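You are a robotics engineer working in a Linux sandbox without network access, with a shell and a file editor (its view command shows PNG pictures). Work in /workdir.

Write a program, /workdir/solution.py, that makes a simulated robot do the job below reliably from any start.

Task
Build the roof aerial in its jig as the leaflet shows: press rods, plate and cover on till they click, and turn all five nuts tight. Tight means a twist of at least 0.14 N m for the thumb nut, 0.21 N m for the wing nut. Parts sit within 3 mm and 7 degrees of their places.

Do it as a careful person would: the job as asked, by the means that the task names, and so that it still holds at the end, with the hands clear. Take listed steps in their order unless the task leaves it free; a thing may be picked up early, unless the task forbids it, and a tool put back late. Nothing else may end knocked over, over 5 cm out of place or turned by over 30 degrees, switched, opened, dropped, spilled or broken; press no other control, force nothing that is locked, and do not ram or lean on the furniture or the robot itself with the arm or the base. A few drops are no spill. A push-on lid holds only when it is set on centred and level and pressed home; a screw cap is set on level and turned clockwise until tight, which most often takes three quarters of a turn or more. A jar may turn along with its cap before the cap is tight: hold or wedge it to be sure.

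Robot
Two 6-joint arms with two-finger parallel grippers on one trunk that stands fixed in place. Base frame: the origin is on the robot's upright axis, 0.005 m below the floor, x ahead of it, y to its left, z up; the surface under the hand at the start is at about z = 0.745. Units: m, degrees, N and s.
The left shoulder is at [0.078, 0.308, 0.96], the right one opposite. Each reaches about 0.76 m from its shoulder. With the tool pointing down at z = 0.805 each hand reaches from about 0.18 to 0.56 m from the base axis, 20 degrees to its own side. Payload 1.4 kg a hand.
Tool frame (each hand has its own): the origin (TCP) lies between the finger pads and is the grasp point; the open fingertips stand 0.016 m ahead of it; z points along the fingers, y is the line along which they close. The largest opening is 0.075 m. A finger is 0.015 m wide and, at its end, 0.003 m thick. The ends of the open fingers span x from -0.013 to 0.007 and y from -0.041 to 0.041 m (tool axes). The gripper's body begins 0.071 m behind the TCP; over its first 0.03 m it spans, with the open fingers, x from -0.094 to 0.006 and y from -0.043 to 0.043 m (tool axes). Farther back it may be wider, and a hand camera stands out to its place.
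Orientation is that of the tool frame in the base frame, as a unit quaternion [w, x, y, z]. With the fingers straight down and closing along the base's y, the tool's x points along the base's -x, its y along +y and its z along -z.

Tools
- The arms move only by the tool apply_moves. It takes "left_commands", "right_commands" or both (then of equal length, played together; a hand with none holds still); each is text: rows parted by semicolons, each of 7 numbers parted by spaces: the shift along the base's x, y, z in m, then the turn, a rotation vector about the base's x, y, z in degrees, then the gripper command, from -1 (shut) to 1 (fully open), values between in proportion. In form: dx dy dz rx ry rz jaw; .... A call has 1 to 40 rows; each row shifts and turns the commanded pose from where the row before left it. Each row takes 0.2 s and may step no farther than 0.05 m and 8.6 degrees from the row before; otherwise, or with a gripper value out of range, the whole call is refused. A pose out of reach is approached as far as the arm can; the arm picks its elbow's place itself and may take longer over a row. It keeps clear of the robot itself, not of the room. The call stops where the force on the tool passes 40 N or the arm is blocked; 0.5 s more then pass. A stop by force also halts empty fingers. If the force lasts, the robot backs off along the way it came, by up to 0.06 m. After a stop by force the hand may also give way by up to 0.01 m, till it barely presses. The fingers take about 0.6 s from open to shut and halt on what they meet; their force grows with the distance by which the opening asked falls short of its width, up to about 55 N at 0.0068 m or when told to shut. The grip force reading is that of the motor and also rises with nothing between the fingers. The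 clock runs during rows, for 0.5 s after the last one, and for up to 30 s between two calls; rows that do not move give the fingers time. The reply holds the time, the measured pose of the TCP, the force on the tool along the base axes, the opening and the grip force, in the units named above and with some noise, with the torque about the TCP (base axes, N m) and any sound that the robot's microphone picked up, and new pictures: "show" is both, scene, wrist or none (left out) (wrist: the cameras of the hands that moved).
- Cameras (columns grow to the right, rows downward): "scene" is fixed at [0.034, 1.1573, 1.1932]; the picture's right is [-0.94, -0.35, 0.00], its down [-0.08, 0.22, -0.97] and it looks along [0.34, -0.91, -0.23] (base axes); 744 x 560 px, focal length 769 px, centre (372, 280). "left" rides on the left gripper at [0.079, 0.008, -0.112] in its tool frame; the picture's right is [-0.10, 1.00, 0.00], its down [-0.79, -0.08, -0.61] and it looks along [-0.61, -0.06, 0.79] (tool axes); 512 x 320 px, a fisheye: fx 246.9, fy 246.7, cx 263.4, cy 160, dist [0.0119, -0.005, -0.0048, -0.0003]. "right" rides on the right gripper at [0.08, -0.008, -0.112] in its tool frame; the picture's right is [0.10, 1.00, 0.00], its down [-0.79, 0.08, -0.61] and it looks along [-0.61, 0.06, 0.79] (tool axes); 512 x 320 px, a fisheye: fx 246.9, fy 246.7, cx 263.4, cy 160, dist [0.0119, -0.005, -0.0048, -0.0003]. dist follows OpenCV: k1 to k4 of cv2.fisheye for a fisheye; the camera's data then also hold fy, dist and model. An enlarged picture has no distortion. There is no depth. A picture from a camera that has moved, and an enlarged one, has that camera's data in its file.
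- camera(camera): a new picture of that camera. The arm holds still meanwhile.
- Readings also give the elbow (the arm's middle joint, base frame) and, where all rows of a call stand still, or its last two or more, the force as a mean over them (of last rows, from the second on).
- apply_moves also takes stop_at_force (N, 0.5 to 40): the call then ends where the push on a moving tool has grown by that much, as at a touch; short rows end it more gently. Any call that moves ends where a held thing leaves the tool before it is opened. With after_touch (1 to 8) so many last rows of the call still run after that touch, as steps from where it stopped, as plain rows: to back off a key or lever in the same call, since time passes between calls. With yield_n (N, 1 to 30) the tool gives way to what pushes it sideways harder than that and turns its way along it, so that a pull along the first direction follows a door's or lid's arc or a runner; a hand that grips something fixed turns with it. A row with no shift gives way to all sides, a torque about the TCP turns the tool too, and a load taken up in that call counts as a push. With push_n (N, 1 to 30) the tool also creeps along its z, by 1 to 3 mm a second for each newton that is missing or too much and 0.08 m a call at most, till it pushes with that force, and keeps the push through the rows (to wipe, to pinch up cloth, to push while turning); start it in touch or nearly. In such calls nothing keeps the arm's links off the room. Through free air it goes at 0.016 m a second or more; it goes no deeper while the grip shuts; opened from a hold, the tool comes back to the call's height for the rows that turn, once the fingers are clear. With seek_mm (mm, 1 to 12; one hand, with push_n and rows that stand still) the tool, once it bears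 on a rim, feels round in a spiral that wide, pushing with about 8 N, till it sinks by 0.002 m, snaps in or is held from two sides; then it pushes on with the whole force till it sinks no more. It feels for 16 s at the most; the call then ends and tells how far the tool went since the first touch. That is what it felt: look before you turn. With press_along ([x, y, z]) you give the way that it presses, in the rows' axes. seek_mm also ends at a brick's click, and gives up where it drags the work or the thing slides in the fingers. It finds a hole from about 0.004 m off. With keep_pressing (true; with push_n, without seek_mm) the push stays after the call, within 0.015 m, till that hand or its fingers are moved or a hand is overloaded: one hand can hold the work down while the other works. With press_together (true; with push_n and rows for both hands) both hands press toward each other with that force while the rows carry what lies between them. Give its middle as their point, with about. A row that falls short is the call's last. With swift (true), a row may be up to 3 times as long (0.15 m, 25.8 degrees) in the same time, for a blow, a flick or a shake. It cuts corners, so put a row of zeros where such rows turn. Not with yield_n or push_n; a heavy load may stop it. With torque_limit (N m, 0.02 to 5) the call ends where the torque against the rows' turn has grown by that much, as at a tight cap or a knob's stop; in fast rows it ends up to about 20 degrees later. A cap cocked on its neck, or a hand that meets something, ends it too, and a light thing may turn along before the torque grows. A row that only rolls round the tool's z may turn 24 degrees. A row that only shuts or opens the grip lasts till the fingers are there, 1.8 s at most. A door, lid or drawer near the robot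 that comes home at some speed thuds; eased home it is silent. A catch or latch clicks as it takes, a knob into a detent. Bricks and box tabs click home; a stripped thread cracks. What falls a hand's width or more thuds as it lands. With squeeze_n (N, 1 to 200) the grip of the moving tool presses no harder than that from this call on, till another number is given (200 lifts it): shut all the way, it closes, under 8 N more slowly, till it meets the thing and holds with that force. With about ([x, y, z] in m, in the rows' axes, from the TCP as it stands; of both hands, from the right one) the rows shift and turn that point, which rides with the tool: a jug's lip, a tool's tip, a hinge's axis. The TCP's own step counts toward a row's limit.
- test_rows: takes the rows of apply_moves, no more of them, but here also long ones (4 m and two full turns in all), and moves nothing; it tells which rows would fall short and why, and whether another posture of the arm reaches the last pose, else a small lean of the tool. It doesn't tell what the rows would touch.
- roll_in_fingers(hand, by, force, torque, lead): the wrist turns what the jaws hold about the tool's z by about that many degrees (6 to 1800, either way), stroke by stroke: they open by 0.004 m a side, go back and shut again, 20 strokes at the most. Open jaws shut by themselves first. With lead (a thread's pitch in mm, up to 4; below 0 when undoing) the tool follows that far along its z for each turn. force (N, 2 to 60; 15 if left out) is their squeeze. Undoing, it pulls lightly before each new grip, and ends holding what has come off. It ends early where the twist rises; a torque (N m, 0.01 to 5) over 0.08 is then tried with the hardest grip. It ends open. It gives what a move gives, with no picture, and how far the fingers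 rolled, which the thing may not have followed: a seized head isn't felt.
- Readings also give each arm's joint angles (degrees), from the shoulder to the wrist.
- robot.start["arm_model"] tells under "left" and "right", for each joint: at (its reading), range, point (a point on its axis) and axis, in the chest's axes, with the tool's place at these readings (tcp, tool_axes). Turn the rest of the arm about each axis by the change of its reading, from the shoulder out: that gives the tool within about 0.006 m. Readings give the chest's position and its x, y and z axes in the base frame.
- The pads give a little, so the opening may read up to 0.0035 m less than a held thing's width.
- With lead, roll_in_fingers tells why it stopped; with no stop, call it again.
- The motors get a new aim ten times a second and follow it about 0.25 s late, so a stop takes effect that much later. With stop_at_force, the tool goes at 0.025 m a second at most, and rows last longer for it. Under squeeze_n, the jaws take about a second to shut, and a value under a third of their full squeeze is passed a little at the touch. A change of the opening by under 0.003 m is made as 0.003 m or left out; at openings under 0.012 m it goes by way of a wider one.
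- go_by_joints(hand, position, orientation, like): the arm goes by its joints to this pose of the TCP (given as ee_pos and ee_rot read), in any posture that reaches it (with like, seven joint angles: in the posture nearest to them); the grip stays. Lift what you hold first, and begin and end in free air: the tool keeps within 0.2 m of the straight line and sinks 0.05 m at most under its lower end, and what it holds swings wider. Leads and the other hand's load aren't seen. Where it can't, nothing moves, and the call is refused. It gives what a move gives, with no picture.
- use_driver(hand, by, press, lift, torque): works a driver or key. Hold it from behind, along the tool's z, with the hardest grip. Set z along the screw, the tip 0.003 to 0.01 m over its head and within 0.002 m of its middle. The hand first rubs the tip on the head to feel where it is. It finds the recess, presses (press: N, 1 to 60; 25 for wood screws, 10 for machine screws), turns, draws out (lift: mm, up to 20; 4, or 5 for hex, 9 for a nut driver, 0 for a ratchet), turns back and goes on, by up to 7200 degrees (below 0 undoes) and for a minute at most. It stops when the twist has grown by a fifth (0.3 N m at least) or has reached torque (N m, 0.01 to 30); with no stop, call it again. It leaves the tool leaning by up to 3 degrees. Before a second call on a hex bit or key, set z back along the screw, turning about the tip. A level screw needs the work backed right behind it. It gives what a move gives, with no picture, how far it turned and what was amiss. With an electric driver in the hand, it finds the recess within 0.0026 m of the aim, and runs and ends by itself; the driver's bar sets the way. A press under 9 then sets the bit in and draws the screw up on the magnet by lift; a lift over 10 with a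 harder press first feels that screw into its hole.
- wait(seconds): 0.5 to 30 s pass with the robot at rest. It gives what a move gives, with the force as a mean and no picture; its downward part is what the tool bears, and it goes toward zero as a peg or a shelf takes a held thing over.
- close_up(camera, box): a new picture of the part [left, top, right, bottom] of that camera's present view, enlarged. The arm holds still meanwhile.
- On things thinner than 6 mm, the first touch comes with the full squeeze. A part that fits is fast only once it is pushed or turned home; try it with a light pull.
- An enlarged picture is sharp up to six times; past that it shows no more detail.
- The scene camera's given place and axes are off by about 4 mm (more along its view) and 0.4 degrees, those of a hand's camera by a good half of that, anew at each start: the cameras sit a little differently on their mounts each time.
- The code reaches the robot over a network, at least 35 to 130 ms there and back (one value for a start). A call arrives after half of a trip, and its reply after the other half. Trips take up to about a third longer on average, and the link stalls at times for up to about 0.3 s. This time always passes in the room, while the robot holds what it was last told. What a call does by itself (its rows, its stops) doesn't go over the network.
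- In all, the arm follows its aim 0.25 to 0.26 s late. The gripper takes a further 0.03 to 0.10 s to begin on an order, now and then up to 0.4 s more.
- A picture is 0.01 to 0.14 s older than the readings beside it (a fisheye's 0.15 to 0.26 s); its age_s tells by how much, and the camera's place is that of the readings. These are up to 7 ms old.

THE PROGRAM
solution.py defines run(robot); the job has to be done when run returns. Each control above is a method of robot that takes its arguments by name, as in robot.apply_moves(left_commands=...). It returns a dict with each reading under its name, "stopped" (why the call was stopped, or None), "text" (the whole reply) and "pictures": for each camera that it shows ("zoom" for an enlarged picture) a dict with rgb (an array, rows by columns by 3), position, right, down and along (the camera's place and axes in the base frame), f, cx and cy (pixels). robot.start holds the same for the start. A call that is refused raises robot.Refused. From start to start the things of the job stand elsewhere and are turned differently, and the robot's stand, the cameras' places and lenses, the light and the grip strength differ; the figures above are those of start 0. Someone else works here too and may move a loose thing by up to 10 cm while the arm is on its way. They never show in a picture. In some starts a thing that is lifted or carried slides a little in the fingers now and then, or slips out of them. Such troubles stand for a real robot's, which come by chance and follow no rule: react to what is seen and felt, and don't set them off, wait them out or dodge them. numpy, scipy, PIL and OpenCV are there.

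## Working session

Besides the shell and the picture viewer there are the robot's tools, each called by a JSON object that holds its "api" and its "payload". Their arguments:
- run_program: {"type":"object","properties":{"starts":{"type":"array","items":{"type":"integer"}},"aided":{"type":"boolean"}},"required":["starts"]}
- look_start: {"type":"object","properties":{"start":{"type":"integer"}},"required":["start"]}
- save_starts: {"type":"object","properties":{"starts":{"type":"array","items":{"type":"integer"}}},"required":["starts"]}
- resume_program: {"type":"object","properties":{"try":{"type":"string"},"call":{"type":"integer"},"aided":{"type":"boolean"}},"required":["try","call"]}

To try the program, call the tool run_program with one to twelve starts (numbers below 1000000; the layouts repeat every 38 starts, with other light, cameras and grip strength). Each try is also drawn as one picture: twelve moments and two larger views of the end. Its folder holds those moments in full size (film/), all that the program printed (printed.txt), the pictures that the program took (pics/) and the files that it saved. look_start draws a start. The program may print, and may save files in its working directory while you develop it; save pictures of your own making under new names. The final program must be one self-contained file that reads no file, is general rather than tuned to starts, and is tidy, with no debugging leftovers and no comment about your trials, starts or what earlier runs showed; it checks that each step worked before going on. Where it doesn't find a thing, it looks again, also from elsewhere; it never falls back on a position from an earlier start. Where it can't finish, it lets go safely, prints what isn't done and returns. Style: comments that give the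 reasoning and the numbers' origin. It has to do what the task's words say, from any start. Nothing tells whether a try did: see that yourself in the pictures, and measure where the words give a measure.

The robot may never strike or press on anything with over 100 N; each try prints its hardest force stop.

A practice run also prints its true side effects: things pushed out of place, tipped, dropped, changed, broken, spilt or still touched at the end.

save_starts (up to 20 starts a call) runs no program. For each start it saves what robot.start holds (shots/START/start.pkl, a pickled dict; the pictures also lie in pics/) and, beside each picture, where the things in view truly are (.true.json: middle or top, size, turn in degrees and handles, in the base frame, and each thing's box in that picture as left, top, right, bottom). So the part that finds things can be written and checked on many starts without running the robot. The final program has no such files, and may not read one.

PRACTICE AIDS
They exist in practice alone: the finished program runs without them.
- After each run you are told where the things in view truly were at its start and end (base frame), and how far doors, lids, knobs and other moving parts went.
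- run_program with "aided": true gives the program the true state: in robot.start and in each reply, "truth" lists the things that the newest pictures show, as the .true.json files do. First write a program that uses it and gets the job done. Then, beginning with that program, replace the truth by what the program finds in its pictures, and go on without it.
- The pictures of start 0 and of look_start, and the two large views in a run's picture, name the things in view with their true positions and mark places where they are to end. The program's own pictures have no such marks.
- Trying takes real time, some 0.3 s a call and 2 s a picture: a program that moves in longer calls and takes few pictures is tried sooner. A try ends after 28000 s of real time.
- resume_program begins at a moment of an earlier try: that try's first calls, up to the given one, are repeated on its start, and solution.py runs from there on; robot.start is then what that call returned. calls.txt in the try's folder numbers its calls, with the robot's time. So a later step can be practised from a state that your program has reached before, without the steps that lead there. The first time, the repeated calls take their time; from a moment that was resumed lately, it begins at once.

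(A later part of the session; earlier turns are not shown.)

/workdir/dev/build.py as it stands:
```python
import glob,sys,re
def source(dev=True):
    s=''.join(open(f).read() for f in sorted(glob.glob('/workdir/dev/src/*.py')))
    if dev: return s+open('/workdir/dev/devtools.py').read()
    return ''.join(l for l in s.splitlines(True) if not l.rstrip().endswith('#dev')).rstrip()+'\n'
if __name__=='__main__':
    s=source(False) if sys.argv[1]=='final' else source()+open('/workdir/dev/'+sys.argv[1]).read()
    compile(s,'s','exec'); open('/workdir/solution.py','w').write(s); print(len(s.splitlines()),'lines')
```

```bash
cd /workdir/dev; cat src/70_plan.py src/75_survey.py
```

```text
# ----------------------------------------------------------------------------
# Choosing arms and grips. A part that lies on its side or too far off is first
# set down on the mat, once or twice, till one grip suits both it and its seat.
# ----------------------------------------------------------------------------

STANDOFF = 38  # mm short of a grip, from where the camera sees the part past the fingers
Move = namedtuple("Move", "arm grip target final")


class Planner:
    """Plans for one part. The parts of the coming steps count as standing in their seats."""

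    def __init__(self, bench, thing, seats=(), coming=()):
        self.bench, self.thing, self.seats, self.coming = bench, thing, list(seats), coming
        self.cloud = np.vstack([bench.cloud(but=thing)] + [at(s.seat, bench.kinds[s.kind].shape.cloud) for s in coming])
        self.grips = list(thing.kind.grips)

    def opening(self, arm, P, grip):
        """How wide to open round the part at pose P, and a cost for how tight it is there."""
        bench, T = self.bench, P @ grip.T
        corners = at(P, self.thing.shape.corners)
        # Past the mat's edge a part lies lower, and so may the fingers.
        floor = min(0, at(P, self.thing.shape.middle)[2] - 8) if corners[:, 2].min() < -2 else 0
        cloud = self.cloud[norm(self.cloud - T[:3, 3], axis=1) < 230]
        back = T @ shift(0, 0, -STANDOFF)
        if all(bench.elbow_room(arm, W, arm.rough_angles(W)) > 0 for W in (T, back)):
            shut = bench.clearance(T, grip.width, cloud, floor)
            if shut > 0 and bench.clearance(back, grip.width + 14, cloud, floor) > 3:
                for side, cost in ((7, 0), (4.5, 0.15), (3, 0.5)):
                    room = min(shut, bench.clearance(T, grip.width + 2 * side, cloud, floor))
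                    if room > (0 if side == 3 else min(shut - 0.3, 1.5)):
                        return grip.width + 2 * side, cost + 0.5 * np.exp(-room / 1.5)
        return grip.width + 6, np.inf

    def costs(self, poses, allowed=True):
        """By pose of the part, arm and grip: how awkward it is for the arm alone."""
        grips = np.array([g.T for g in self.grips])
        own = np.array([g.cost for g in self.grips])
        table = np.full((len(poses), 2, len(grips)), np.inf, np.float32)
        hands = np.array([at(g.T, hand_points(round(g.width) + 5)) for g in self.grips])
        above = {}
        for row, P in zip(table, poses):
            key = tuple(P[2].round(3))
            if key not in above:
                floor = min(0, at(P, self.thing.shape.corners)[:, 2].min())
                above[key] = np.flatnonzero(((hands @ P[2, :3]).min(1) + P[2, 3] > floor) & allowed)
            T = P @ grips[above[key]]
            lean = np.arccos(-T[:, 2, 2].clip(-1, 1)) / RAD
            for cells, arm in zip(row, self.bench.arms):
                cells[above[key]] = (0.5 + own[above[key]] / 2 + (lean / 55) ** 2 + lean / 200
                                     + np.maximum(self.bench.reach_cost(arm, T),
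                                                  self.bench.reach_cost(arm, shift(0, 0, STANDOFF) @ T)))
        return table.reshape(len(poses), -1)

    def odd_grips(self, draws=300000):
        """Grips drawn at random that reach the part as it lies, for when none of the usual ones does."""
        P, shape = self.thing.pose(), self.thing.shape
        random = np.random.default_rng(0)
        T = np.tile(np.eye(4), (draws, 1, 1))
        T[:, :3, :3] = Rotation.random(draws, random).as_matrix()
        on_blade = random.uniform([-5, 0, 7], [4, 0, 13.5], (draws, 3))
        T[:, :3, 3] = random.choice(shape.cloud, draws) - np.einsum("nij,nj->ni", T[:, :3, :3], on_blade)
        T = T[((P @ T)[:, 2, :3] @ PALM.corners.T).min(1) + (P @ T)[:, 2, 3] > 5]
        for arm in self.bench.arms:
            near = T[np.isfinite(self.bench.reach_cost(arm, P @ T))][:6000]
            grips = sorted(filter(None, map(self.thing.kind.holding, near)), key=lambda grip: grip.cost)
            yield from itertools.islice((g for g in grips if np.isfinite(self.opening(arm, P, g)[1])), 60)

    def spots(self):
        """Poses in which the part may be let go on the mat, and for each the one it then takes."""
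        bench, kind = self.bench, self.thing.kind
        pitch, corner = 5, -MAT - 150
        cells = np.mgrid[corner[0]:-corner[0]:pitch, corner[1]:-corner[1]:pitch].transpose(1, 2, 0)
        free = KDTree(np.r_[self.cloud, bench.rests][:, :2]).query(cells)[0]
        free = np.minimum(free, (MAT - abs(cells)).min(2) + 20)
        grid = cells[::2, ::2][(abs(cells[::2, ::2]) < MAT - 20).all(2)]
        # A hand is freest 370 mm from its shoulder, and away from the trunk.
        strain = [(abs(norm(grid - arm.stand()[:2, 3], axis=1) - 370) - 40).clip(0) for arm in bench.arms]
        strain = np.array(strain + [np.maximum(*strain)]) + (300 - at(bench.stand.value, grid @ np.eye(2, 3))[:, 0]).clip(0)
        poses, becomes = [], []
        for yaw, (k, rest) in itertools.product(range(0, 360, 30), enumerate(kind.rests)):
            ground = turn(Z * yaw) @ shift(*-at(rest, kind.shape.middle) * [1, 1, 0])
            outline = thinned(at(ground @ rest, kind.shape.cloud)[:, :2], 10)
            room = free[tuple(((grid[:, None] + outline - corner) / pitch).round().astype(int).T)].min(0)
            chosen = set()
            for merit in np.where(room > 12, room.clip(None, 50) - 0.2 * strain, -np.inf):
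                for _ in range(4):
                    chosen |= {merit.argmax()} if np.isfinite(merit.max()) else set()
                    merit[norm(grid - grid[merit.argmax()], axis=1) < 70] = -np.inf
            for spot, lying in itertools.product(grid[list(chosen)], [rest] + kind.leanings * (k == 0)):
                becomes.append(len(poses) if lying is rest else becomes[-1])
                poses.append(shift(*spot) @ ground @ lying)
        return poses, becomes

    def route(self, spots=(), becomes=(), early=False):
        """The cost and the first move of the cheapest way to a seat.

        If early, that move is made before the coming steps, and so ends on the mat.
        Nearness to other things is slow to check, so that is done only along the way
        that looks cheapest, till one stands up to it.
        """
        thing, count = self.thing, len(self.grips)
        poses = [thing.pose(), *self.seats, *spots]
        first = 1 + len(self.seats)
        table = np.vstack([self.costs(poses[:1]), self.costs(self.seats, np.array([g.fits for g in self.grips]))]
                          + ([self.costs(spots)] if spots else []))
        becomes = np.r_[np.arange(first), np.array(becomes, int) + first]
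        table[becomes != np.arange(len(poses))] += 0.25
        checked = np.zeros(table.shape, bool)
        useful = np.flatnonzero(np.isfinite(table[1:]).any(0))
        if not len(useful):
            return np.inf, None
        table, checked = table[:, useful], checked[:, useful]

        now = Planner(self.bench, thing) if early else self

        def hold(column):
            side, index = divmod(useful[column], count)
            return self.bench.arms[side], self.grips[index]

        for _ in range(2000):
            # togo[k]: the cost from each pose to a seat in at most k moves.
            togo, held = [np.where((np.arange(len(poses)) < first) & (np.arange(len(poses)) > 0), 0, np.inf)], []
            for k in range(4 if spots else 1):
                if early and k == 3:
                    togo[-1][:first] = np.inf
                open_rows = np.isfinite(togo[-1][becomes])
                held.append((table[open_rows] + togo[-1][becomes][open_rows, None].astype(np.float32)).min(0))
                togo.append(np.minimum(togo[-1], (table + held[-1]).min(1)))
                cost, togo[-1][0] = togo[-1][0], np.inf
            if not np.isfinite(cost):
                break
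            row, cells = 0, []
            for after, carrying in zip(togo[-2::-1], held[::-1]):
                columns = np.argsort(table[row] + carrying)[:4]
                cells += [(row, c) for c in columns[::-1]]
                row = (table[:, columns[0]] + after[becomes]).argmin()
                cells.append((row, columns[0]))
                if row < first:
                    break
                row = becomes[row]
            if all(checked[cell] for cell in cells):
                row, column = cells[min(4, len(useful))]
                return cost, Move(*hold(column), poses[row], row < first)
            for row, column in cells:
                if not checked[row, column] and np.isfinite(table[row, column]):
                    arm, grip = hold(column)
                    table[row, column] += (self if row else now).opening(arm, poses[row], grip)[1]
                checked[row, column] = True
        return np.inf, None

    def nearest_spot(self):
        """The handiest pose on the mat for the part as it is held."""
        arm = self.thing.holder
        grip = Grip(inv(self.thing.place.value), arm.gap + 1, 0, False)
        self.grips = [grip]
        spots, _ = self.spots()
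        # If the fingers reach below it, it has to fall the last bit.
        for height in (0, 4, 8, 16):
            poses = shift(0, 0, height) @ spots
            costs = self.costs(poses)[:, self.bench.arms.index(arm)]
            for k in np.argsort(costs)[:np.isfinite(costs).sum()]:
                if np.isfinite(self.opening(arm, poses[k], grip)[1]):
                    return poses[k]
        raise GiveUp("no room to put down the " + self.thing.kind.name)

    def next_move(self, early=False):
        cost, move = (np.inf, None) if early else self.route()
        # Two moves cost about 3 at the least.
        if cost > 3.5:
            spots = self.spots()
            cost, move = self.route(*spots, early)
            if not move and not self.thing.holder and (early or not self.coming):
                self.grips += Planner(self.bench, self.thing).odd_grips()
                cost, move = self.route(*spots, early)
        DEV.plan(self, cost, move)  #dev
        return cost, move

# ----------------------------------------------------------------------------
# Finding the jig and the parts
# ----------------------------------------------------------------------------

# Places on the mat to look at, in rounds: the later ones see round the boom's other side.
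LOOKOUTS = [[(x * s, y) for y, s in ((130, 1), (390, -1), (-110, 1), (-370, -1)) for x in (-115, 0, 115)],
            [(x, y) for y in (450, 260, 60, -60, -240, -420) for x in (-150, -50, 50, 170)]]
# True fits find two thirds or more of their edges; a wrong shape finds little over half.
CONVINCING = 0.62


class Surveyor(Bench):
    def wide_view(self, arm):
        """A whole picture. It also gives the mat's colour, against which all others are judged."""
        picture = arm.snap()
        chroma = picture.chroma[::3, ::3].reshape(-1, 2)
        for _ in range(4):
            near = chroma[norm(chroma - arm.mat, axis=1) < 0.2]
            if len(near) > 200:
                arm.mat = np.median(near, 0)
        return picture

    def find_fingers(self, arm):
        """Measures how the camera sits on the hand, from the open fingers against the mat."""
        def predict():
            return arm.mount.estimate().inverse()

        for s in SIDES:
            shape = Shape([Solid((piece.points + Y * WIDEST / 2) * [1, s, 1]) for piece in FINGER.solids[:2]])
            picture = self.close_up(arm, [at(arm.pose(), [0, s * WIDEST / 2, 0])])
            fit = Fit(picture, shape, predict().T, self.belief.spread(predict()),
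                      lambda points: points[:, 2] > 0).best()
            DEV.show(fit, "fingers")  #dev
            if fit.score > 0.4:
                T, noise = fit.reading()
                self.belief.update(predict, T, noise + covariance(about(0.1, 2), shift(0, s * WIDEST / 2, 10)))
            DEV.say("fingers", arm.side, fit.score, as_six(inv(arm.given_mount) @ arm.mount.value))  #dev

    def rough_jig(self, arm, picture):
        """The jig's pose that best explains which pixels show mat, and the share that it explains."""
        pixels = np.mgrid[0:picture.size[0]:5, 0:picture.size[1]:5].reshape(2, -1).T
        rays = picture.rays(pixels)
        free = picture.shows(rays) & ~arm.hides(rays * 400, 5)
        rays, (u, v) = rays[free], pixels[free].T
        teal = norm(picture.chroma[v, u] - arm.mat, axis=1) < OFF_MAT
        guess = self.seen_by(arm, self.jig)
        root = np.linalg.cholesky(self.belief.spread(guess))

        def agreement(draw):
            camera = inv(guess.T @ nudge(root @ draw))
            ways = rays @ camera[:3, :3].T
            (x, y, _), (bx, by, _) = ((camera[:3, 3] + ways * (z - camera[2, 3]) / ways[:, 2:].clip(None, -0.01)).T
                                      for z in (0, BOOM_TOP - 5))
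            # The mat's outline, less the leaflet and the boom.
            mat = (abs(x - 86) < 264) & (abs(y - 5) < 477) & ((x < 196) | (abs(y - 12) > 216))
            return np.mean(teal == (mat & ((abs(bx) > 11) | (abs(by - 5) > 298))))

        # Draws poses at random, then again and again round the best tenth of them.
        random = np.random.default_rng(0)
        draws = random.normal(size=(3000, 6))
        for _ in range(20):
            best = np.array(sorted(draws, key=lambda d: 0.0005 * d @ d - agreement(d))[:50])
            draws = random.multivariate_normal(best.mean(0), 1.4 * np.cov(best.T), 500)
        return guess.T @ nudge(root @ best.mean(0)), agreement(best[0]) * (teal.mean() > 0.2)

    def sight_jig(self, arm, near, reach=150):
        """Measures the stretch of the jig nearest to a point."""
        y = np.clip(near[1], reach - 300, 300 - reach)
        picture = self.close_up(arm, [(0, y - reach, BOOM_TOP), (0, y + reach, BOOM_TOP)])
        return self.measure(arm, picture, self.jig)

    def find_jig(self):
        for arm in self.arms:
            arm.swing(arm.aside)
        for arm in self.arms:
            # Postures with the hand high over the table's middle, then its sides.
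            for heading in (-30, -5, -50):
                arm.swing(np.array([heading * arm.sign, 14, 78, 84, 0, -heading * arm.sign]))
                picture = self.wide_view(arm)
                T, share = self.rough_jig(arm, picture)
                fit = Fit(picture, self.jig.shape, T, covariance([7, 11, 8, 2, 3, 1]),
                          self.sight_test(arm, self.jig)).best()
                DEV.show(fit, "roughjig")  #dev
                DEV.say("rough jig", arm.side, share, fit.score, as_six(inv(T) @ fit.T))  #dev
                if share > 0.8 and fit.score > 0.45:
                    self.belief.update(lambda: self.seen_by(arm, self.jig), fit.T,
                                       covariance([2, 2, 3, 1, 6, 0.5], shift(0, 0, BOOM_TOP)))
                    if self.sight_jig(arm, Y * 150 * arm.sign):
                        break
            else:
                raise GiveUp("the jig isn't to be seen")
            self.find_fingers(arm)
            arm.swing(arm.aside)

    def aim_camera(self, point, distance, arms=None):
        """Takes the handier arm's camera to see a point from above; returns that arm, if any."""
        options = []
        for arm, lean, side, twist in itertools.product(arms or self.arms, range(-10, 41, 5), (0, -15, 15), (0, 0.5, 1)):
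            # The middle of what the fingers leave in view lies 17 degrees off the tool's axis.
            T = (shift(*point) @ turn(Z * twist * bearing(point - arm.stand()[:3, 3])) @ turn(X * side)
                 @ turn(Y * (180 - lean)) @ shift(*-arm.given_mount[:3, 3] - at(turn(Y * -17), Z * distance)))
            cost = self.reach_cost(arm, T) + (abs(lean + 5) + abs(side) + 10 * twist) / 100
            options.append((cost - 0.3 * (point[1] * arm.sign > 0), arm, T))
        cloud = self.cloud()
        for cost, arm, T in sorted(options, key=lambda option: option[0]):
            if (np.isfinite(cost) and self.elbow_room(arm, T, arm.rough_angles(T)) > 15
                    and self.clearance(T, WIDEST, cloud) > 25):
                arm.opening = WIDEST
                self.travel(arm, T)
                return arm

    def blobs(self, arm, picture, near):
        """Points on whatever stands out from the mat and is no known thing, each with its blob's radius."""
        pitch = 2.5
        ground = np.mgrid[-195:260:pitch, -480:540:pitch, 8:9][..., 0].transpose(1, 2, 0)
        seen = at(inv(arm.pose() @ arm.mount.value), ground)
        clear = picture.shows(seen) & (norm((ground - near)[..., :2], axis=2) < 270)
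        clear[clear] = self.sight_test(arm, margin=4)(seen[clear]) & (BACKDROP.distance(ground[clear]) > 14)
        tint = sample(picture.chroma, picture.pixels(seen)) - arm.mat

        def thick(mask, cells):
            return cv2.morphologyEx(np.uint8(mask), cv2.MORPH_OPEN, np.ones((cells, cells), np.uint8)) > 0

        def pieces(mask):
            count, labels, stats, _ = cv2.connectedComponentsWithStats(np.uint8(mask & clear))
            for k in sorted(range(1, count), key=lambda k: -stats[k, 4]):
                if stats[k, 4] * pitch ** 2 > 45:
                    (x, y), radius = cv2.minEnclosingCircle(np.float32(ground[labels == k][:, :2]))
                    yield np.array([x, y, 8]), radius, labels == k

        # A rod's clip also shows by its colour where the rod has rolled off the mat.
        for colour in (RED, YELLOW, BLUE):
            for middle, _, _ in pieces(thick(has_colour(tint, colour), 3)):
                yield middle, 0
        other = (ground[..., 0] > -MAT[0]) & (abs(ground[..., 1]) < MAT[1]) & (norm(tint, axis=2) > OFF_MAT)
        DEV.masks(sample(picture.rgb, picture.pixels(seen)), [(0, has_colour(tint, c)) for c in (RED, YELLOW, BLUE)] + [(0, other)], clear)  #dev
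        for middle, radius, mask in pieces(other):
            for core, _, _ in pieces(thick(mask, 7)):
                yield core, radius
            yield middle, radius

    def recognise(self, arm, picture, kind, middle, scatter, but=None, anyhow=False):
        """The best fit, if any, of a kind of part near a point, however it is turned and whichever way up.

        Unless anyhow, it lies flat on the mat or, if it is a thin one, on blocks.
        """
        camera = arm.pose() @ arm.mount.value
        in_sight = self.sight_test(arm, but)
        height, *doubt = (3, 8, 12, 12) if anyhow else (6, 5, 1.5, 1.5) if kind.propped else (0, 0.3, 1, 1)
        step = np.clip(6 / kind.shape.radius / RAD, 4, 15)
        blind = self.belief.spread(arm.camera().inverse())
        starts = []
        for rest, order in kind.postures:
            centre = at(rest, kind.shape.middle)
            sight = middle - camera[:3, 3]
            place = camera[:3, 3] + sight * (min(centre[2], 20) + height - camera[2, 3]) / sight[2]
            for yaw in np.arange(0, 360 / order, step):
                P = shift(*place[:2], height) @ turn(Z * yaw) @ shift(*-centre[:2]) @ rest
                spread = covariance([scatter, scatter, *doubt, step], inv(rest) @ shift(*centre))
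                fit = Fit(picture, kind.shape, inv(camera) @ P, spread + covariance(blind, inv(P)), in_sight)
                fit.kind, fit.place, fit.doubt = kind, P, spread
                starts += fit.shifted(rough=True)
        fits = [fit.refine() for fit in sorted(starts, key=lambda fit: -fit.score)[:3 * len(kind.postures) + 1]]
        for fit in fits:
            fit.score *= min(1, fit.share / 0.6) * self.colour_match(arm, fit)
            # A neighbour that looks alike isn't taken for it.
            middle = at(camera @ fit.T, kind.shape.middle)
            fit.score *= all(norm(middle - other.middle()) > 12 for other in self.standing(but))
        return sorted(fits, key=lambda fit: -fit.score)[:1]

    def colour_match(self, arm, fit):
        """1 if no mat shows through the fitted shape and its main body has no other kind's colour."""
        def tints(points):
            points = at(fit.T, points)
            points = np.r_[points[:1], points[fit.picture.shows(points) & fit.in_sight(points)]]
            return sample(fit.picture.chroma, fit.picture.pixels(points[None]))[0] - arm.mat

        solid = np.mean(norm(tints(fit.shape.cloud), axis=1) > OFF_MAT * 0.7)
        body = tints(fit.shape.solids[0].surface(2))
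        shares = {colour: has_colour(body, colour).mean() for colour in (RED, YELLOW, BLUE)}
        # Glare whitens brass and plastic alike, so only a wrong colour counts against a fit.
        wrong = max(share for colour, share in shares.items() if colour != fit.kind.colour)
        fit.note = int(solid * 100), int(wrong * 100)  #dev
        return min(1, solid / 0.55) * min(1, 1.2 - 0.5 * wrong)

    def adopt(self, arm, thing, fit):
        thing.known, thing.holder = True, None
        thing.place.reset(fit.place, fit.doubt)
        self.belief.update(lambda: self.seen_by(arm, thing), *fit.reading())

    def missing(self):
        return {t.kind: t for t in self.parts if not t.known}

    def inspect(self, arm, near, anyhow=False):
        """Tries the missing parts on each blob round a point."""
        wide, tried = self.wide_view(arm), []
        while self.missing():
            for middle, radius in self.blobs(arm, wide, near):
                if norm((middle - near)[:2]) > 190 or any(
                        norm(middle - before) < 8 and (size or not radius) for before, size in tried):
                    continue
                tried.append((middle, radius))
                kinds = [k for k in self.kinds.values() if (k.shape.radius < 2.2 * radius + 12 if radius else k.is_rod)]
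                if not set(kinds) & set(self.missing()):
                    continue
                picture = self.close_up(arm, [middle], min(max(k.shape.radius for k in kinds), 1.3 * radius or 80) + 12)
                loose = anyhow or middle[1] > MAT[1]
                # Of the shapes that fit, the one that explains the most edge is taken. Kinds that
                # aren't missing join in, so that one of them isn't mistaken for another.
                fits = []
                for kind in sorted(kinds, key=lambda k: k not in self.missing()):
                    if kind in self.missing() or any(f.score > CONVINCING for f in fits):
                        fits += self.recognise(arm, picture, kind, middle, 4 + kind.shape.radius / 8, anyhow=loose)
                fit = max(fits, key=lambda f: (f.score - 0.55) * f.length, default=None)
                DEV.blob(middle, radius, None, fits, fit)  #dev
                if fit and fit.score > CONVINCING and fit.kind in self.missing():
                    self.adopt(arm, self.missing()[fit.kind], fit)
                    break
            else:
                return

    def search(self, near=None):
        """Looks for the missing parts: first round a point, then all over the mat."""
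        rounds = [[np.array([x, y, 0.0]) for x, y in points] for points in LOOKOUTS]
        if near is not None:
            rounds = [[near * [1, 1, 0]]] * 2 + [sorted(points, key=lambda p: norm(p - near)) for points in rounds]
        for k, points in enumerate(rounds):
            for point in points:
                arm = self.missing() and self.aim_camera(point, 280 if k % 2 else 320)
                if arm:
                    self.sight_jig(arm, point)
                    self.inspect(arm, point, anyhow=k % 2)
        return not self.missing()
```

```bash
cd /workdir/dev; cat src/80_handle.py src/85_build.py src/87_screw.py src/90_job.py
```

```text
# ----------------------------------------------------------------------------
# Taking parts up and letting them go
# ----------------------------------------------------------------------------

class Handler(Surveyor):
    def lose(self, thing, why):
        if thing.holder:
            self.let_go(thing)
        thing.known, self.last_seen = False, thing.middle()
        raise Mishap(why)

    def find_again(self, arm, thing):
        """Measures a loose part from close by, without trusting how it was turned."""
        middle = thing.middle()
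        picture = self.close_up(arm, at(thing.pose(), thing.shape.corners))
        if self.measure(arm, picture, thing, CONVINCING):
            return
        for anyhow in (False, True):
            for fit in self.recognise(arm, picture, thing.kind, middle, 10, thing, anyhow):
                DEV.blob(middle, 0, None, [fit], fit)  #dev
                if fit.score > CONVINCING - 0.07:
                    return self.adopt(arm, thing, fit)
        self.lose(thing, "it has moved")

    def measure_hold(self, thing):
        """Measures how a part sits in the fingers; tells whether that worked."""
        if self.look(thing.holder, thing):
            return True
        thing.place.loosen(9 * covariance(SLIP, inv(thing.place.value)))
        return self.look(thing.holder, thing, 20)

    def pick(self, thing, move):
        arm, grip = move.arm, move.grip
        planner = Planner(self, thing)
        back = shift(0, 0, -STANDOFF)
        P = thing.pose()
        arm.opening, _ = planner.opening(arm, P, grip)
        for _ in range(3):
            before = P @ grip.T
            self.travel(arm, before @ back)
            self.find_again(arm, thing)
            P = thing.kind.nearest(thing.pose(), P)
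            thing.place.reset(thing.place.estimate() @ (inv(thing.pose()) @ P), about(0, 0))
            change = as_six(inv(before) @ P @ grip.T)
            if (norm(change[3:]) > 20 or norm(change[:3]) > 25
                    or self.clearance(P @ grip.T, arm.opening, planner.cloud, -99) < -1.5):
                raise Mishap("it lies otherwise than it seemed")
            if norm(change[:2]) < 6:
                break
        T = P @ grip.T
        arm.glide(T @ shift(0, 0, -14))
        arm.settle(T @ shift(0, 0, -14), (arm.opening - grip.width) / 2 - 1.5, 3)
        arm.glide(T, pace=7)
        arm.settle(T, 1.3, 1.0, tries=3)
        arm.jaws(0)
        DEV.say("   gap", arm.gap, grip.width, arm.reply[arm.side + "_grasp_force"])  #dev
        if not arm.grips(grip):
            arm.jaws(grip.width + 10)
            arm.glide(T @ back)
            thing.place.loosen(thing.level_spread(STRAY))
            raise Mishap("the fingers missed it")
        # Closing, the fingers draw the part to their middle and square it up.
        hold = inv(arm.pose()) @ P
        hold[1, 3] -= at(hold @ grip.T, Z * 10)[1]
        thing.holder, arm.held = arm, thing
        if thing.kind.propped:
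            self.rests = np.r_[self.rests, at(P, thing.shape.cloud[::5])]
        thing.place.reset(hold, covariance([1, 0.5, 1, 1.5, 2, 1.5], inv(hold) @ shift(0, 0, 10)))
        self.lift(arm, planner.cloud)
        self.measure_hold(thing)

    def lift(self, arm, cloud):
        """Draws the hand and what it holds away, by the way that leaves them the most room."""
        T = arm.pose(arm.goal)
        cloud = cloud[norm(cloud - T[:3, 3], axis=1) < 230]

        def room(offset):
            moved = shift(*offset) @ T
            room = self.clearance(moved, arm.gap if arm.held else arm.opening, cloud, -99)
            if arm.held:
                points = at(inv(moved @ arm.held.place.value), cloud)
                points = points[norm(points - arm.held.shape.middle, axis=1) < arm.held.shape.radius + 6]
                room = min(room, arm.held.shape.distance(points).min(initial=99))
            return min(room, 5)

        ways = [(first, first + away * STANDOFF)
                for first in [3 * Z, -3 * T[:3, 2]] + [3 * Z + 8 * level(a) for a in range(0, 360, 45)] * bool(arm.held)
                for away in (Z, unit(Z - T[:3, 2]), -T[:3, 2])]
        best = -np.inf
        for first, last in ways:
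            merit = -sum(np.exp(-room(first + (last - first) * t) / 2) for t in np.linspace(0, 1, 7))
            if merit > best + 0.3:
                best, way = merit, (first, last)
            if best > -1:
                break
        DEV.say("   lift", way, best)  #dev
        arm.glide(*(shift(*offset) @ T for offset in way))

    def let_go(self, thing, side=5):
        arm = thing.holder
        thing.place.reset(arm.tool() @ thing.place.estimate(), about(0.5, 1))
        thing.holder = arm.held = None
        arm.jaws(arm.gap + 1.5 + 2 * side)

    def set_down(self, thing, target):
        """Puts the held part on the mat; if it leans a little, it rocks upright."""
        arm, kind = thing.holder, thing.kind

        def tool(height):
            return shift(0, 0, height) @ target @ inv(thing.place.value)

        self.travel(arm, tool(25))
        sure = self.measure_hold(thing)
        arm.glide(tool(6))
        if sure:
            arm.glide(tool(0), touching=True)
            arm.settle(tool(0), 4, 0.8, tries=2)
        self.let_go(thing)
        up = min((rest[2, :3] for rest in kind.rests), key=lambda up: angle(up, target[2, :3]))
        rocked = turn(unit(np.cross(up, target[2, :3])) * angle(up, target[2, :3]))
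        thing.place.reset(kind.grounded(target @ rocked), about(0, 0))
        thing.place.loosen(thing.level_spread(STRAY))
        arm.glide(arm.pose(arm.goal) @ shift(0, 0, -12), shift(0, 0, 12) @ arm.pose(arm.goal) @ shift(0, 0, -STANDOFF))
        self.find_again(arm, thing)



# ----------------------------------------------------------------------------
# Fitting the parts
# ----------------------------------------------------------------------------

# Where to aim after a part has caught on its stud's top: the same again, then round about.
RETRIES = [0 * X] * 3 + [level(a) * (0.8 + a / 1500) for a in range(0, 1200, 137)]


class Builder(Handler):
    def sight_seat(self, arm, thing, seat):
        """Measures the aerial and the part in the same picture, so that the arm's errors drop out."""
        points = np.r_[at(thing.pose(), thing.shape.corners), [seat[:3, 3] + Y * 55 * s for s in SIDES]]
        picture = self.close_up(arm, points)
        near = [t for t in self.parts if t.fitted and t is not thing and abs(t.middle() - seat[:3, 3])[1] < 60]
        for landmark in [self.jig] + sorted(near, key=lambda t: abs(t.shape.radius - 50))[:2]:
            self.measure(arm, picture, landmark)
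        return self.measure(arm, picture, thing)

    def insert(self, thing, seat, step):
        """Brings the held part over its seat, and down as far as it goes by itself."""
        arm, entry = thing.holder, step.entry
        # A nut slides down to where the thread begins.
        lowest = entry - 5 if step.finish == "screw" else 1

        def tool(offset):
            return shift(*offset) @ seat @ inv(thing.place.value)

        def sight():
            if not self.sight_seat(arm, thing, seat) and not self.measure_hold(thing):
                raise Mishap("it has shifted in the fingers")
            q = arm.angles(tool(Z * entry))
            if (q < LOWEST).any() or (q > HIGHEST).any():
                raise Mishap("held like this, it can't be set on straight")

        def sink(offset, heights):
            arm.bear_down([tool(offset + Z * h) for h in [*heights, heights[-1]]],
                          [0] * len(heights) + [1.5], thing.place.value[:3, 3])
            DEV.rel("sink %.0f" % heights[-1], thing, seat)  #dev
            return (thing.pose() - seat)[2, 3] < heights[-1] + 2.6

        self.travel(arm, tool(Z * max(entry + 16, 30)))
        sight()
        for offset in RETRIES:
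            arm.glide(tool(offset + Z * (entry + 4)))
            sight()
            DEV.rel("seen", thing, seat)  #dev
            arm.settle(tool(offset + Z * (entry + 2.5)), 0.45, 1.3, [thing.place.value[:3, 3]], tries=5)
            # Short rows, as the joints break loose one after another and a long one would swerve.
            if sink(offset, entry + np.array([1.7, 0.9, 0.1, -0.8, -2, -3.5, -5])):
                if entry - 5 <= lowest or sink(offset, np.linspace(entry - 5, lowest, int(entry / 4) + 1)[1:]):
                    return
            arm.glide(shift(0, 0, entry + 7 - (thing.pose() - seat)[2, 3]) @ arm.pose(), touching=True)
        raise Mishap("it doesn't go on")

    def misfit(self, thing, seat):
        """How far a part is beside and above its seat, and how far turned; round ones may only tilt."""
        P = thing.pose()
        off = thing.middle() - at(seat, thing.shape.middle)
        turned = angle(P[:3, 2], Z) if thing.kind.is_round else norm(rotvec(inv(thing.kind.nearest(seat, P)) @ P))
        return np.array([norm(off[:2]), abs(off[2]), turned])

    def confirm(self, arm, thing, seat):
        """Measures a part on the aerial, from elsewhere if it doesn't show from here."""
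        thing.place.loosen(thing.level_spread([0.7, 0.7, 3, 2, 2, 2]))
        if not self.sight_seat(arm, thing, seat):
            views = (self.aim_camera(thing.middle(), far, [a]) for far in (220, 300) for a in self.arms)
            if not any(a and self.sight_seat(a, thing, seat) for a in views):
                self.lose(thing, "it isn't on the aerial")
        DEV.rel("end", thing, seat)  #dev

    def withdraw(self, arm, thing, seat):
        """Takes the hand off a part on the aerial, and measures how that sits."""
        if thing.holder:
            self.let_go(thing)
        self.lift(arm, self.cloud())
        self.confirm(arm, thing, seat)

    def latched(self):
        return [sound for sound in self.heard if sound in ("snap", "click", "pop")][-1:] in (["snap"], ["click"])

    def press(self, thing):
        """Presses on the middle of a part with the shut fingers, harder and harder till it clicks."""
        top = at(thing.pose(), Z * thing.shape.boxes[0, 1, 2])
        cloud, options = self.cloud(), []
        cloud = cloud[(cloud[:, 2] > top[2] + 3) | (norm(cloud - top, axis=1) > 25)]
        # The hand leans a little, so that it is known which corner of the fingertips bears.
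        for arm, yaw, lean in itertools.product(self.arms, range(0, 360, 15), (-30, -18, -8, 8, 18, 30)):
            corner = np.array([6.5 if lean < 0 else -5, 0, FINGERTIP])
            T = shift(*top) @ turn(Z * yaw) @ turn(Y * (180 + lean)) @ shift(*-corner)
            options.append((self.reach_cost(arm, T) + self.reach_cost(arm, shift(0, 0, 30) @ T)
                            + (lean / 40) ** 2, arm, T, corner))
        for cost, arm, T, corner in sorted(options, key=lambda option: option[0]):
            if np.isfinite(cost) and min(self.clearance(T, 0, cloud), self.elbow_room(arm, T, arm.rough_angles(T))) > 3:
                break
        else:
            raise GiveUp("no finger reaches it")
        arm.opening = 0
        self.travel(arm, shift(0, 0, 16) @ T)
        self.sight_seat(arm, thing, thing.pose())
        arm.glide(shift(0, 0, 5) @ T)
        arm.settle(shift(0, 0, 5) @ T, 1.2, 3, [corner], tries=3)
        arm.glide(T, touching=True)
        arm.bear_down([shift(0, 0, -2) @ T] * 2, [2, 4], corner)
        T = arm.pose()
        # Push fits take up to about 25 N; a call stops by itself at 40 N.
        for force in range(10, 38, 3):
            if not arm.bear_down([T], [force], corner) or self.latched():
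                break
        DEV.say("   pressed", force, self.heard, at(arm.pose(), corner) - top, arm.reply[arm.side + "_wrist_force"])  #dev
        if not arm.adrift:
            arm.bear_down([T] * 3, [force * 0.6, force * 0.3, 0], corner)
        arm.glide(shift(0, 0, 10) @ T, touching=True)
        return arm


# ----------------------------------------------------------------------------
# Turning the nuts
# ----------------------------------------------------------------------------

Stroke = namedtuple("Stroke", "arm grip yaw length")
HOVER = 22  # mm over a grip on a nut, where the fingers are clear of it
FINGER_ROOM = 9  # how much wider than a nut the fingers open
TIGHT = {"thumb nut": 0.14, "wing nut": 0.21}  # N m, from the task
LEAD = 0.9 / 360  # mm for a degree; the threads are M5 and M6
MOST_TURNS = 12  # nearly twice what a thread is long


class Screwer(Builder):
    def strokes(self, thing, seat):
        """All clockwise turns of a nut on its seat that the arms have room for."""
        cloud = self.cloud(but=thing)
        # The fingertips pass over what is low, or rest on it, as on the balun's core.
        cloud = cloud[(norm(cloud - seat[:3, 3], axis=1) < 200) & (cloud[:, 2] > seat[2, 3] + 13)]
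        yaws = np.arange(0, -360, -10)
        for arm, grip in itertools.product(self.arms, thing.kind.twists):
            poses = np.array([seat @ turn(Z * yaw) @ grip.T for yaw in yaws])
            costs = self.reach_cost(arm, poses) + self.reach_cost(arm, shift(0, 0, HOVER) @ poses)
            free = [np.isfinite(cost) and self.clearance(T, grip.width + FINGER_ROOM, cloud) > 2
                    and self.elbow_room(arm, T, arm.rough_angles(T)) > 0 for cost, T in zip(costs, poses)]
            for k in np.flatnonzero(free):
                yield Stroke(arm, grip, yaws[k], 10 * (np.argmin(np.roll(free, -k)) - 1))

    def best_stroke(self, thing, strokes):
        """The stroke that turns farthest from how the nut stands."""
        def merit(stroke):
            askew = abs(wrap(stroke.yaw - bearing(thing.pose()[:3, 0]), 360 / thing.kind.order))
            # The blades are wide enough for wing tips 16 degrees askew; closing on the hub, they square the wings up.
            misses = askew > (16 if stroke.grip.width > 30 else 28)
            return (stroke.length - 0.06 * askew ** 2 - 1000 * (misses or stroke.length < 20)
                    - 0.5 * angle(stroke.grip.T[:3, 2], -Z) - 50 * stroke.grip.cost)

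        return max(strokes, key=merit)

    def take_nut(self, thing, seat, stroke):
        """Grips the nut on its stud for a stroke."""
        arm = stroke.arm

        def tool(height):
            P = thing.pose()
            return shift(*P[:2, 3], max(P[2, 3], seat[2, 3]) + height) @ turn(Z * stroke.yaw) @ stroke.grip.T

        arm.opening = stroke.grip.width + FINGER_ROOM
        self.travel(arm, tool(HOVER - 6))
        if not self.sight_seat(arm, thing, seat):
            self.confirm(arm, thing, seat)
            self.travel(arm, tool(HOVER - 6))
        DEV.rel("nut", thing, seat)  #dev
        arm.settle(tool(13), 2.5, 6, tries=2)
        arm.glide(tool(0), pace=6, touching=True)
        DEV.say("    down", at(arm.pose(), Z * 16) - at(tool(0), Z * 16), arm.reply[arm.side + "_wrist_force"])  #dev
        arm.jaws(0)
        if not arm.grips(stroke.grip):
            self.leave_nut(arm, thing, stroke)
            raise Mishap("the fingers missed the nut")

    def twist(self, arm, thing, angles, **options):
        """Turns the hand about the nut's axis; returns how far it got and the torque that it then bears."""
        T, axis = arm.pose(), thing.pose()[:3, 3]
        # The aerial weighs under 3 N and lies loose in the jig, so the hand keeps it down.
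        arm.bear_down([shift(0, 0, -a * LEAD) @ turn_about(axis, Z * -a) @ T for a in angles],
                      [2] * len(angles), at(inv(T), axis), **options)
        turned = (-rotvec(arm.pose() @ inv(T))[2] + 20) % 360 - 20
        thing.place.reset(thing.place.estimate() @ turn(Z * -turned) @ shift(0, 0, -turned * LEAD), about(0, 0))
        force, torque = arm.reply[arm.side + "_wrist_force"], arm.reply[arm.side + "_ft_torque"]
        torque = (torque + np.cross(arm.pose()[:3, 3] - axis, force) / 1000)[2]
        DEV.say("    twist", angles[-1], turned, at(arm.pose() @ inv(T), axis) - axis, force, "Mz", torque, arm.gap)  #dev
        return turned, torque

    def leave_nut(self, arm, thing, stroke):
        arm.jaws(stroke.grip.width + FINGER_ROOM)
        arm.glide(shift(0, 0, HOVER) @ arm.pose(), touching=True)
        thing.place.loosen([0, 0, 0.5, 0.1, 0.1, 8])

    def tighten(self, arm, thing, room, enough):
        """Turns on in small steps, within room degrees; tells whether the torque stayed above enough."""
        torques = [0]
        while room > 0 and len(torques) < 16:
            turned, torque = self.twist(arm, thing, [8])
            room -= turned
            torques.append(torque)
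            if min(torques[-2:]) > enough or torque > 1.35 * enough:
                return True
        return False

    def screw(self, thing, seat):
        """Runs a nut down its stud, and tightens it."""
        tight = TIGHT[thing.kind.name]
        strokes = list(self.strokes(thing, seat))
        if not strokes:
            raise GiveUp("no hand has room to turn the " + thing.kind.name)
        # The stud tells where the nut is; the pictures then need only tell how high, and how it is turned.
        P = thing.pose()
        thing.place.reset(shift(*seat[:2, 3], P[2, 3]) @ turn(Z * bearing(P[:3, 0])), [0.4, 0.4, 1.5, 0.5, 0.5, 3])
        idle = [0.06]  # the torques read while it runs freely: the joints' friction
        total = 0
        while total < MOST_TURNS * 360 and len(idle) < 100:
            stroke = self.best_stroke(thing, strokes)
            arm = stroke.arm
            DEV.say("stroke", arm.side, stroke.yaw, stroke.length, stroke.grip.width, angle(stroke.grip.T[:3, 2], -Z), total)  #dev
            self.take_nut(thing, seat, stroke)
            turned, torque = self.twist(arm, thing, eased(stroke.length // 24 + 2) * stroke.length,
                                        swift=True, torque_limit=tight)
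            total += turned
            idle.append(torque)
            # Half as much again as is asked for, since a reading scatters by 0.04 N m.
            enough = max(np.median(idle), 0.06) + 1.5 * tight
            done = ((turned < stroke.length - 8 or torque > enough - tight / 2)
                    and self.tighten(arm, thing, stroke.length + 8 - turned, enough))
            self.leave_nut(arm, thing, stroke)
            if "crack" in self.heard:
                raise GiveUp("a thread has stripped")
            if done:
                self.sight_seat(arm, thing, seat)
                DEV.rel("tight", thing, seat)  #dev
                return
        raise Mishap("the nut doesn't get tight")


# ----------------------------------------------------------------------------
# The job
# ----------------------------------------------------------------------------

class Job(Screwer):
    def loose(self, step):
        return [t for t in self.parts if t.kind.name == step.kind and t.known and not t.fitted]

    def seats(self, step):
        """The poses in which the hand may let go of a step's part."""
        kind = self.kinds[step.kind]
        seat = shift(0, 0, step.entry - 3 if step.finish == "screw" else 2) @ step.seat
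        return [seat @ turn(Z * a) for a in range(0, 360, 15 if kind.is_round else 360 // kind.order)]

    def clear_away(self, thing, coming, step):
        """Moves a part aside now if, after the coming steps, it would be harder to get at."""
        for _ in range(3):
            planner = Planner(self, thing, self.seats(step), coming)
            later, _ = planner.next_move()
            # What lies under the aerial is also hard to see.
            above = planner.cloud[planner.cloud[:, 2] > BOOM_TOP + 2]
            later += 1.5 * (norm((above - thing.middle())[:, :2], axis=1).min() < 20)
            now, move = planner.next_move(early=True) if later > 3 else (np.inf, None)
            if not now < later - 0.3:
                break
            self.pick(thing, move)
            self.set_down(thing, move.target)

    def make_room(self, steps):
        """Sees to the loose parts near the first of these steps, before its part roofs them over."""
        roof = KDTree(at(steps[0].seat, self.kinds[steps[0].kind].shape.cloud)[:, :2])
        for k, step in {step.kind: (k, step) for k, step in enumerate(steps) if step.kind != steps[0].kind}.values():
            for thing in self.loose(step):
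                if not thing.handy and roof.query(thing.middle()[:2])[0] < 130:
                    self.clear_away(thing, steps[:k], step)
                    thing.handy = True

    def fetch(self, step):
        """Gets a part for the step into a grip that can seat it; returns it and its seat."""
        things, seats = self.loose(step), self.seats(step)
        for _ in range(6):
            plans = [(Planner(self, thing, seats).next_move(), thing) for thing in things]
            (_, move), thing = min(plans, key=lambda plan: plan[0][0])
            if not move:
                raise GiveUp("no grip reaches the " + step.kind)
            self.pick(thing, move)
            if move.final:
                return thing, step.seat @ turn(Z * bearing((inv(step.seat) @ move.target)[:3, 0]))
            self.set_down(thing, move.target)
            things = [thing]
        raise Mishap("it doesn't come to lie handily")

    def is_on(self, thing, step):
        """Whether a part has got past the top of its stud or the boom."""
        return (self.misfit(thing, step.seat) < [3, step.entry - 2 if step.finish == "screw" else 4.5, 8]).all()

    def do_step(self, step):
        thing = next((t for t in self.loose(step) if self.is_on(t, step)), None)
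        if not thing:
            thing, seat = self.fetch(step)
            self.heard.clear()
            self.insert(thing, seat, step)
            self.withdraw(thing.holder, thing, seat)
            if not self.is_on(thing, step) and not self.latched():
                raise Mishap("it sits askew")
        if step.finish == "press" and not self.latched():
            self.withdraw(self.press(thing), thing, step.seat)
            if not self.latched():
                raise Mishap("it hasn't clicked")
        if step.finish == "screw":
            self.screw(thing, step.seat)
        thing.fitted = True
        self.heard.clear()
        DEV.say("DONE", step.kind, self.misfit(thing, step.seat))  #dev

    def empty_hands(self):
        """Puts down what a hand still holds, or notes where it fell."""
        for arm in self.arms:
            thing = arm.held
            if thing and arm.gap < EMPTY:
                self.lose(thing, "it has fallen")
            if thing:
                self.set_down(thing, Planner(self, thing).nearest_spot())

    def take_step(self, steps):
        """Does the first of these steps, starting over after each mishap."""
        step = steps[0]
        for _ in range(12):
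            try:
                self.empty_hands()
                if self.last_seen is not None or not self.loose(step):
                    self.search(self.last_seen)
                    self.last_seen = None
                if not self.loose(step):
                    raise GiveUp(f"the {step.kind} isn't to be found")
                self.make_room(steps)
                return self.do_step(step)
            except Mishap as mishap:
                print(f"At the {step.kind}: {mishap}.")
                DEV.say("MISHAP", mishap)  #dev
        raise GiveUp(f"the {step.kind} went wrong again and again")
```

```bash
cd /workdir/dev; cat devtools.py off.py v.sh ed.py
```

```text
# appended to development builds only
import os,sys,time,pickle
np.set_printoptions(suppress=True,linewidth=200,precision=1)
class DEV:
    out=sys.stdout; log=[]; n=0; calls=0; t=0; t0=time.time(); draw=True; dir='.'
    @staticmethod
    def say(*a): print('[%d %.0fs w%.0f]'%(DEV.calls,DEV.t,time.time()-DEV.t0),*[round(float(x),2) if isinstance(x,(float,np.floating)) else x for x in a],file=DEV.out,flush=True)
    @staticmethod
    def show(fit,tag):
        DEV.n+=1
        if not DEV.draw: return
        im=np.ascontiguousarray(fit.picture.rgb[...,::-1]).astype(np.uint8)
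        for T,c in((fit.guess,(0,160,255)),(fit.T,(255,0,255))):
            f=copy.copy(fit); f.T=T
            for u in np.round(fit.picture.pixels(at(T,f.edges()[0]))).astype(int)[::2 if c[0]==0 else 1]: im[u[1]:u[1]+2,u[0]:u[0]+2]=c
        cv2.imwrite(DEV.dir+'/f%04d_%03d_%s.jpg'%(DEV.calls,DEV.n,tag.replace(' ','')),im)
    @staticmethod
    def fit(bench,arm,thing,fit,guess,surprise):
        DEV.show(fit,thing.kind.name)
        W=thing.pose(); c=shift(*(thing.shape.middle if thing is not bench.jig else (0,arm.pose()[1,3],46))); d=as_six(inv(guess.T@c)@fit.T@c)
        DEV.say('  fit',DEV.n,arm.side[0],thing.kind.name,'held' if thing.holder else '','sc',fit.score,'len',round(fit.length),'d',W[:3,:3]@d[:3],W[:3,:3]@d[3:],'sur',surprise)
    @staticmethod
    def plan(p,cost,m):
        if not m: return DEV.say('plan',p.thing.kind.name,'NONE',as_six(p.thing.pose()))
        P=p.thing.pose()
        DEV.say('plan',p.thing.kind.name,cost,m.arm.side,'final' if m.final else 'via',P[:3,3],'->',m.target[:3,3],'up %.0f %.0f'%(angle(P[:3,2],Z),angle(m.target[:3,2],Z)),'w',m.grip.width,'tip',at(m.grip.T,Z*16),'lean %.0f %.0f'%(angle((P@m.grip.T)[:3,2],-Z),angle((m.target@m.grip.T)[:3,2],-Z)))
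    @staticmethod
    def blob(middle,radius,kind,fits,fit):
        if fit: DEV.show(fit,'B%02d'%(fit.score*100)+fit.kind.name)
        DEV.say(' blob',DEV.n,middle[:2].round(),round(radius),kind and kind.name,[(f.kind.name,round(float(f.score),2),round(f.length),*(f.note if f is fit else())) for f in sorted(filter(None,fits),key=lambda f:-f.score)[:3]])
    @staticmethod
    def masks(rgb,masks,clear):
        if not DEV.draw or os.path.exists('m%04d.jpg'%DEV.calls): return
        o=np.zeros(rgb.shape,np.uint8)+60
        for (k,m),c in list(zip(masks,[(0,0,255),(0,255,255),(255,0,0),(255,255,255)]))[::-1]: o[m]=c
        o[~clear]//=4; cv2.imwrite('m%04d.jpg'%DEV.calls,np.vstack([rgb[...,::-1].astype(np.uint8),o]))
    @staticmethod
    def check(b):
        tr=list(truth_poses(b.kinds,b.robot.seen.values(),b.stand.value)) if b.robot.seen else []
        for t in b.parts:
            DEV.say('part',t.kind.name,t.known and (t.middle(),'z0 %.1f tilt %.0f yaw %.0f'%(at(t.pose(),t.shape.corners)[:,2].min(),angle(t.pose()[:3,2],Z),bearing(t.pose()[:3,1]))))
    @staticmethod
    def save(b,tag):
        S=dict(L=vars(b.fisheye),P=b.belief.P,U=[u.value for u in b.belief.unknowns],rests=b.rests,
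            A=[{k:v for k,v in vars(a).items() if isinstance(v,(np.ndarray,float,int,bool))} for a in b.arms],
            T=[({k:v for k,v in vars(t).items() if k not in('kind','shape','place','holder')},t.holder and t.holder.side) for t in b.parts],
            B={k:v for k,v in vars(b).items() if isinstance(v,(np.ndarray,float,int,bool))},done=[b.parts.index(t) for t in getattr(b,'done',[])])
        pickle.dump(S,open('state_%s_%d.pkl'%(tag,DEV.calls),'wb'))
    @staticmethod
    def load(b,f):
        S=pickle.load(open(f,'rb')); b.belief.P[:]=S['P']; vars(b.fisheye).update(S.get('L',{})); vars(b).update(S['B']); b.done=[b.parts[k] for k in S['done']]
        for u,v in zip(b.belief.unknowns,S['U']): u.value=v
        for a,d in zip(b.arms,S['A']): vars(a).update(d)
        for t,(d,h) in zip(b.parts,S['T']):
            vars(t).update(d)
            if h: t.holder=b.arms[h=='right']; t.holder.held=t
        DEV.calls=int(f[:-4].split('_')[-1])
class Spy:
    def __init__(s,r): s.r=r; s.start=r.start; s.Refused=r.Refused; s.log=[]; s.seen={}; s.truth=r.start.get('truth',[]); s.fix()
    def fix(s):
        if 'scene' not in s.start.get('pictures',{}):
            f='/workdir/shots/%s/start.pkl'%os.getcwd().split('start')[-1]
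            old=pickle.load(open(f if os.path.exists(f) else '/workdir/shots/0/start.pkl','rb'))
            s.start={**old,**s.start,'pictures':old['pictures']}
    def __getattr__(s,n):
        def f(**k):
            r=getattr(s.r,n)(**k); DEV.calls+=1; DEV.t=r.get('time_s',DEV.t); s.truth=r.get('truth',s.truth)
            odd=[l for l in r['text'].split('\n') if not re.match(r'(left|right)(_| joints)|chest|time_s|stops so far',l)] if n not in('camera','close_up') else []
            if odd: DEV.say('  !!',n,odd)
            return r
        return f
def truth_jig(truth):
    g=lambda n:[t for t in truth if t['name']==n][0]
    bal,dip=g('balun board'),g('dipole loop'); d=np.subtract(bal['centre'],dip['centre'])
    J=turn(Z*(bearing(d)-bearing([136,582.6]))); J[:3,3]=np.multiply(dip['centre'],1000)-at(J,[0,-342.6,0]); J[2,3]=bal['foot_top_z'][0]*1000-10
    return J
NAMES={'short director rod':'short rod','medium director rod':'medium rod','long director rod':'long rod','terminal plate':'plate','terminal cover':'cover','dipole loop':'dipole','balun board':'balun','thumb nut':'thumb nut','reflector grid':'reflector','nylon washer':'washer','mast saddle':'saddle','mast strap':'strap','wing nut':'wing nut'}
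def truth_poses(kinds,truth,J):
    for t in truth:
        if t['name'] in NAMES:
            k=kinds[NAMES[t['name']]]
            yield k,inv(J)@shift(*np.multiply(t['centre'],1000))@turn(Z*t['yaw'])@turn(Y*t['tilt'])@shift(*-k.shape.middle)
def _rel(s,t,seat,a=None):
    a=a or t.holder; r=as_six(inv(shift(*seat[:3,3]))@t.pose()@inv(seat)@shift(*seat[:3,3]))
    DEV.say('    ',s,r,*(('F',a.reply[a.side+'_wrist_force'],'M',a.reply[a.side+'_ft_torque'],'gap',a.gap) if a else ()))
DEV.rel=_rel
import os
os.environ['OPENBLAS_NUM_THREADS']='1'
import build,glob,json
open('/tmp/dev_%d.py'%os.getpid(),'w').write(build.source())
exec(compile(build.source(),'/tmp/dev_%d.py'%os.getpid(),'exec'))
from types import SimpleNamespace as NS
_k=[]
_mk=make_kinds
def make_kinds():
    if not _k: _k.append(_mk())
    return _k[0]
def offline(s,cls=None):
    st=pickle.load(open(f'/workdir/shots/{s}/start.pkl','rb'))
    tr=list({(t['name'],tuple(t['centre'])):t for f in glob.glob(f'/workdir/shots/{s}/pics/*.true.json') for t in json.load(open(f))['things']}.values())
    b=(cls or Bench)(NS(start=st)); J=truth_jig(tr); b.stand.value=J
    for k,T in truth_poses(b.kinds,tr,J):
        t=next(t for t in b.parts if t.kind is k and not t.known); t.known=True; t.place.value=k.grounded(T) if abs(at(T,k.shape.corners)[:,2].min())<1.5 else T
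    return b
def loaded(f):
    f=glob.glob('/workdir/runs/'+f)[0]; b=Job(NS(start=pickle.load(open('/workdir/shots/0/start.pkl','rb')))); DEV.load(b,f); return b
#!/bin/bash
# v.sh RUN [extra exclude]: condensed log
grep -v "blob\|  fit \|swing\|\] part \|fingers \(left\|right\)\|rough jig\|   lift${2:+\\|$2}" /workdir/runs/$1/out.txt | sed 's/ M \[[^]]*\]//; s/  */ /g' | cut -c1-200
def sub(f,a,b,n=1):
    import glob
    f=(glob.glob('/workdir/dev/src/'+f+'*') or ['/workdir/dev/'+f])[0]
    s=open(f).read(); assert s.count(a)==n,(f,a,s.count(a)); open(f,'w').write(s.replace(a,b))
def between(f,a,b,new):
    import glob
    f=(glob.glob('/workdir/dev/src/'+f+'*') or ['/workdir/dev/'+f])[0]
    s=open(f).read(); assert s.count(a)==1,(f,a,s.count(a)); i=s.index(a); j=s.index(b,i+1) if b else len(s); open(f,'w').write(s[:i]+new+s[j:])
```

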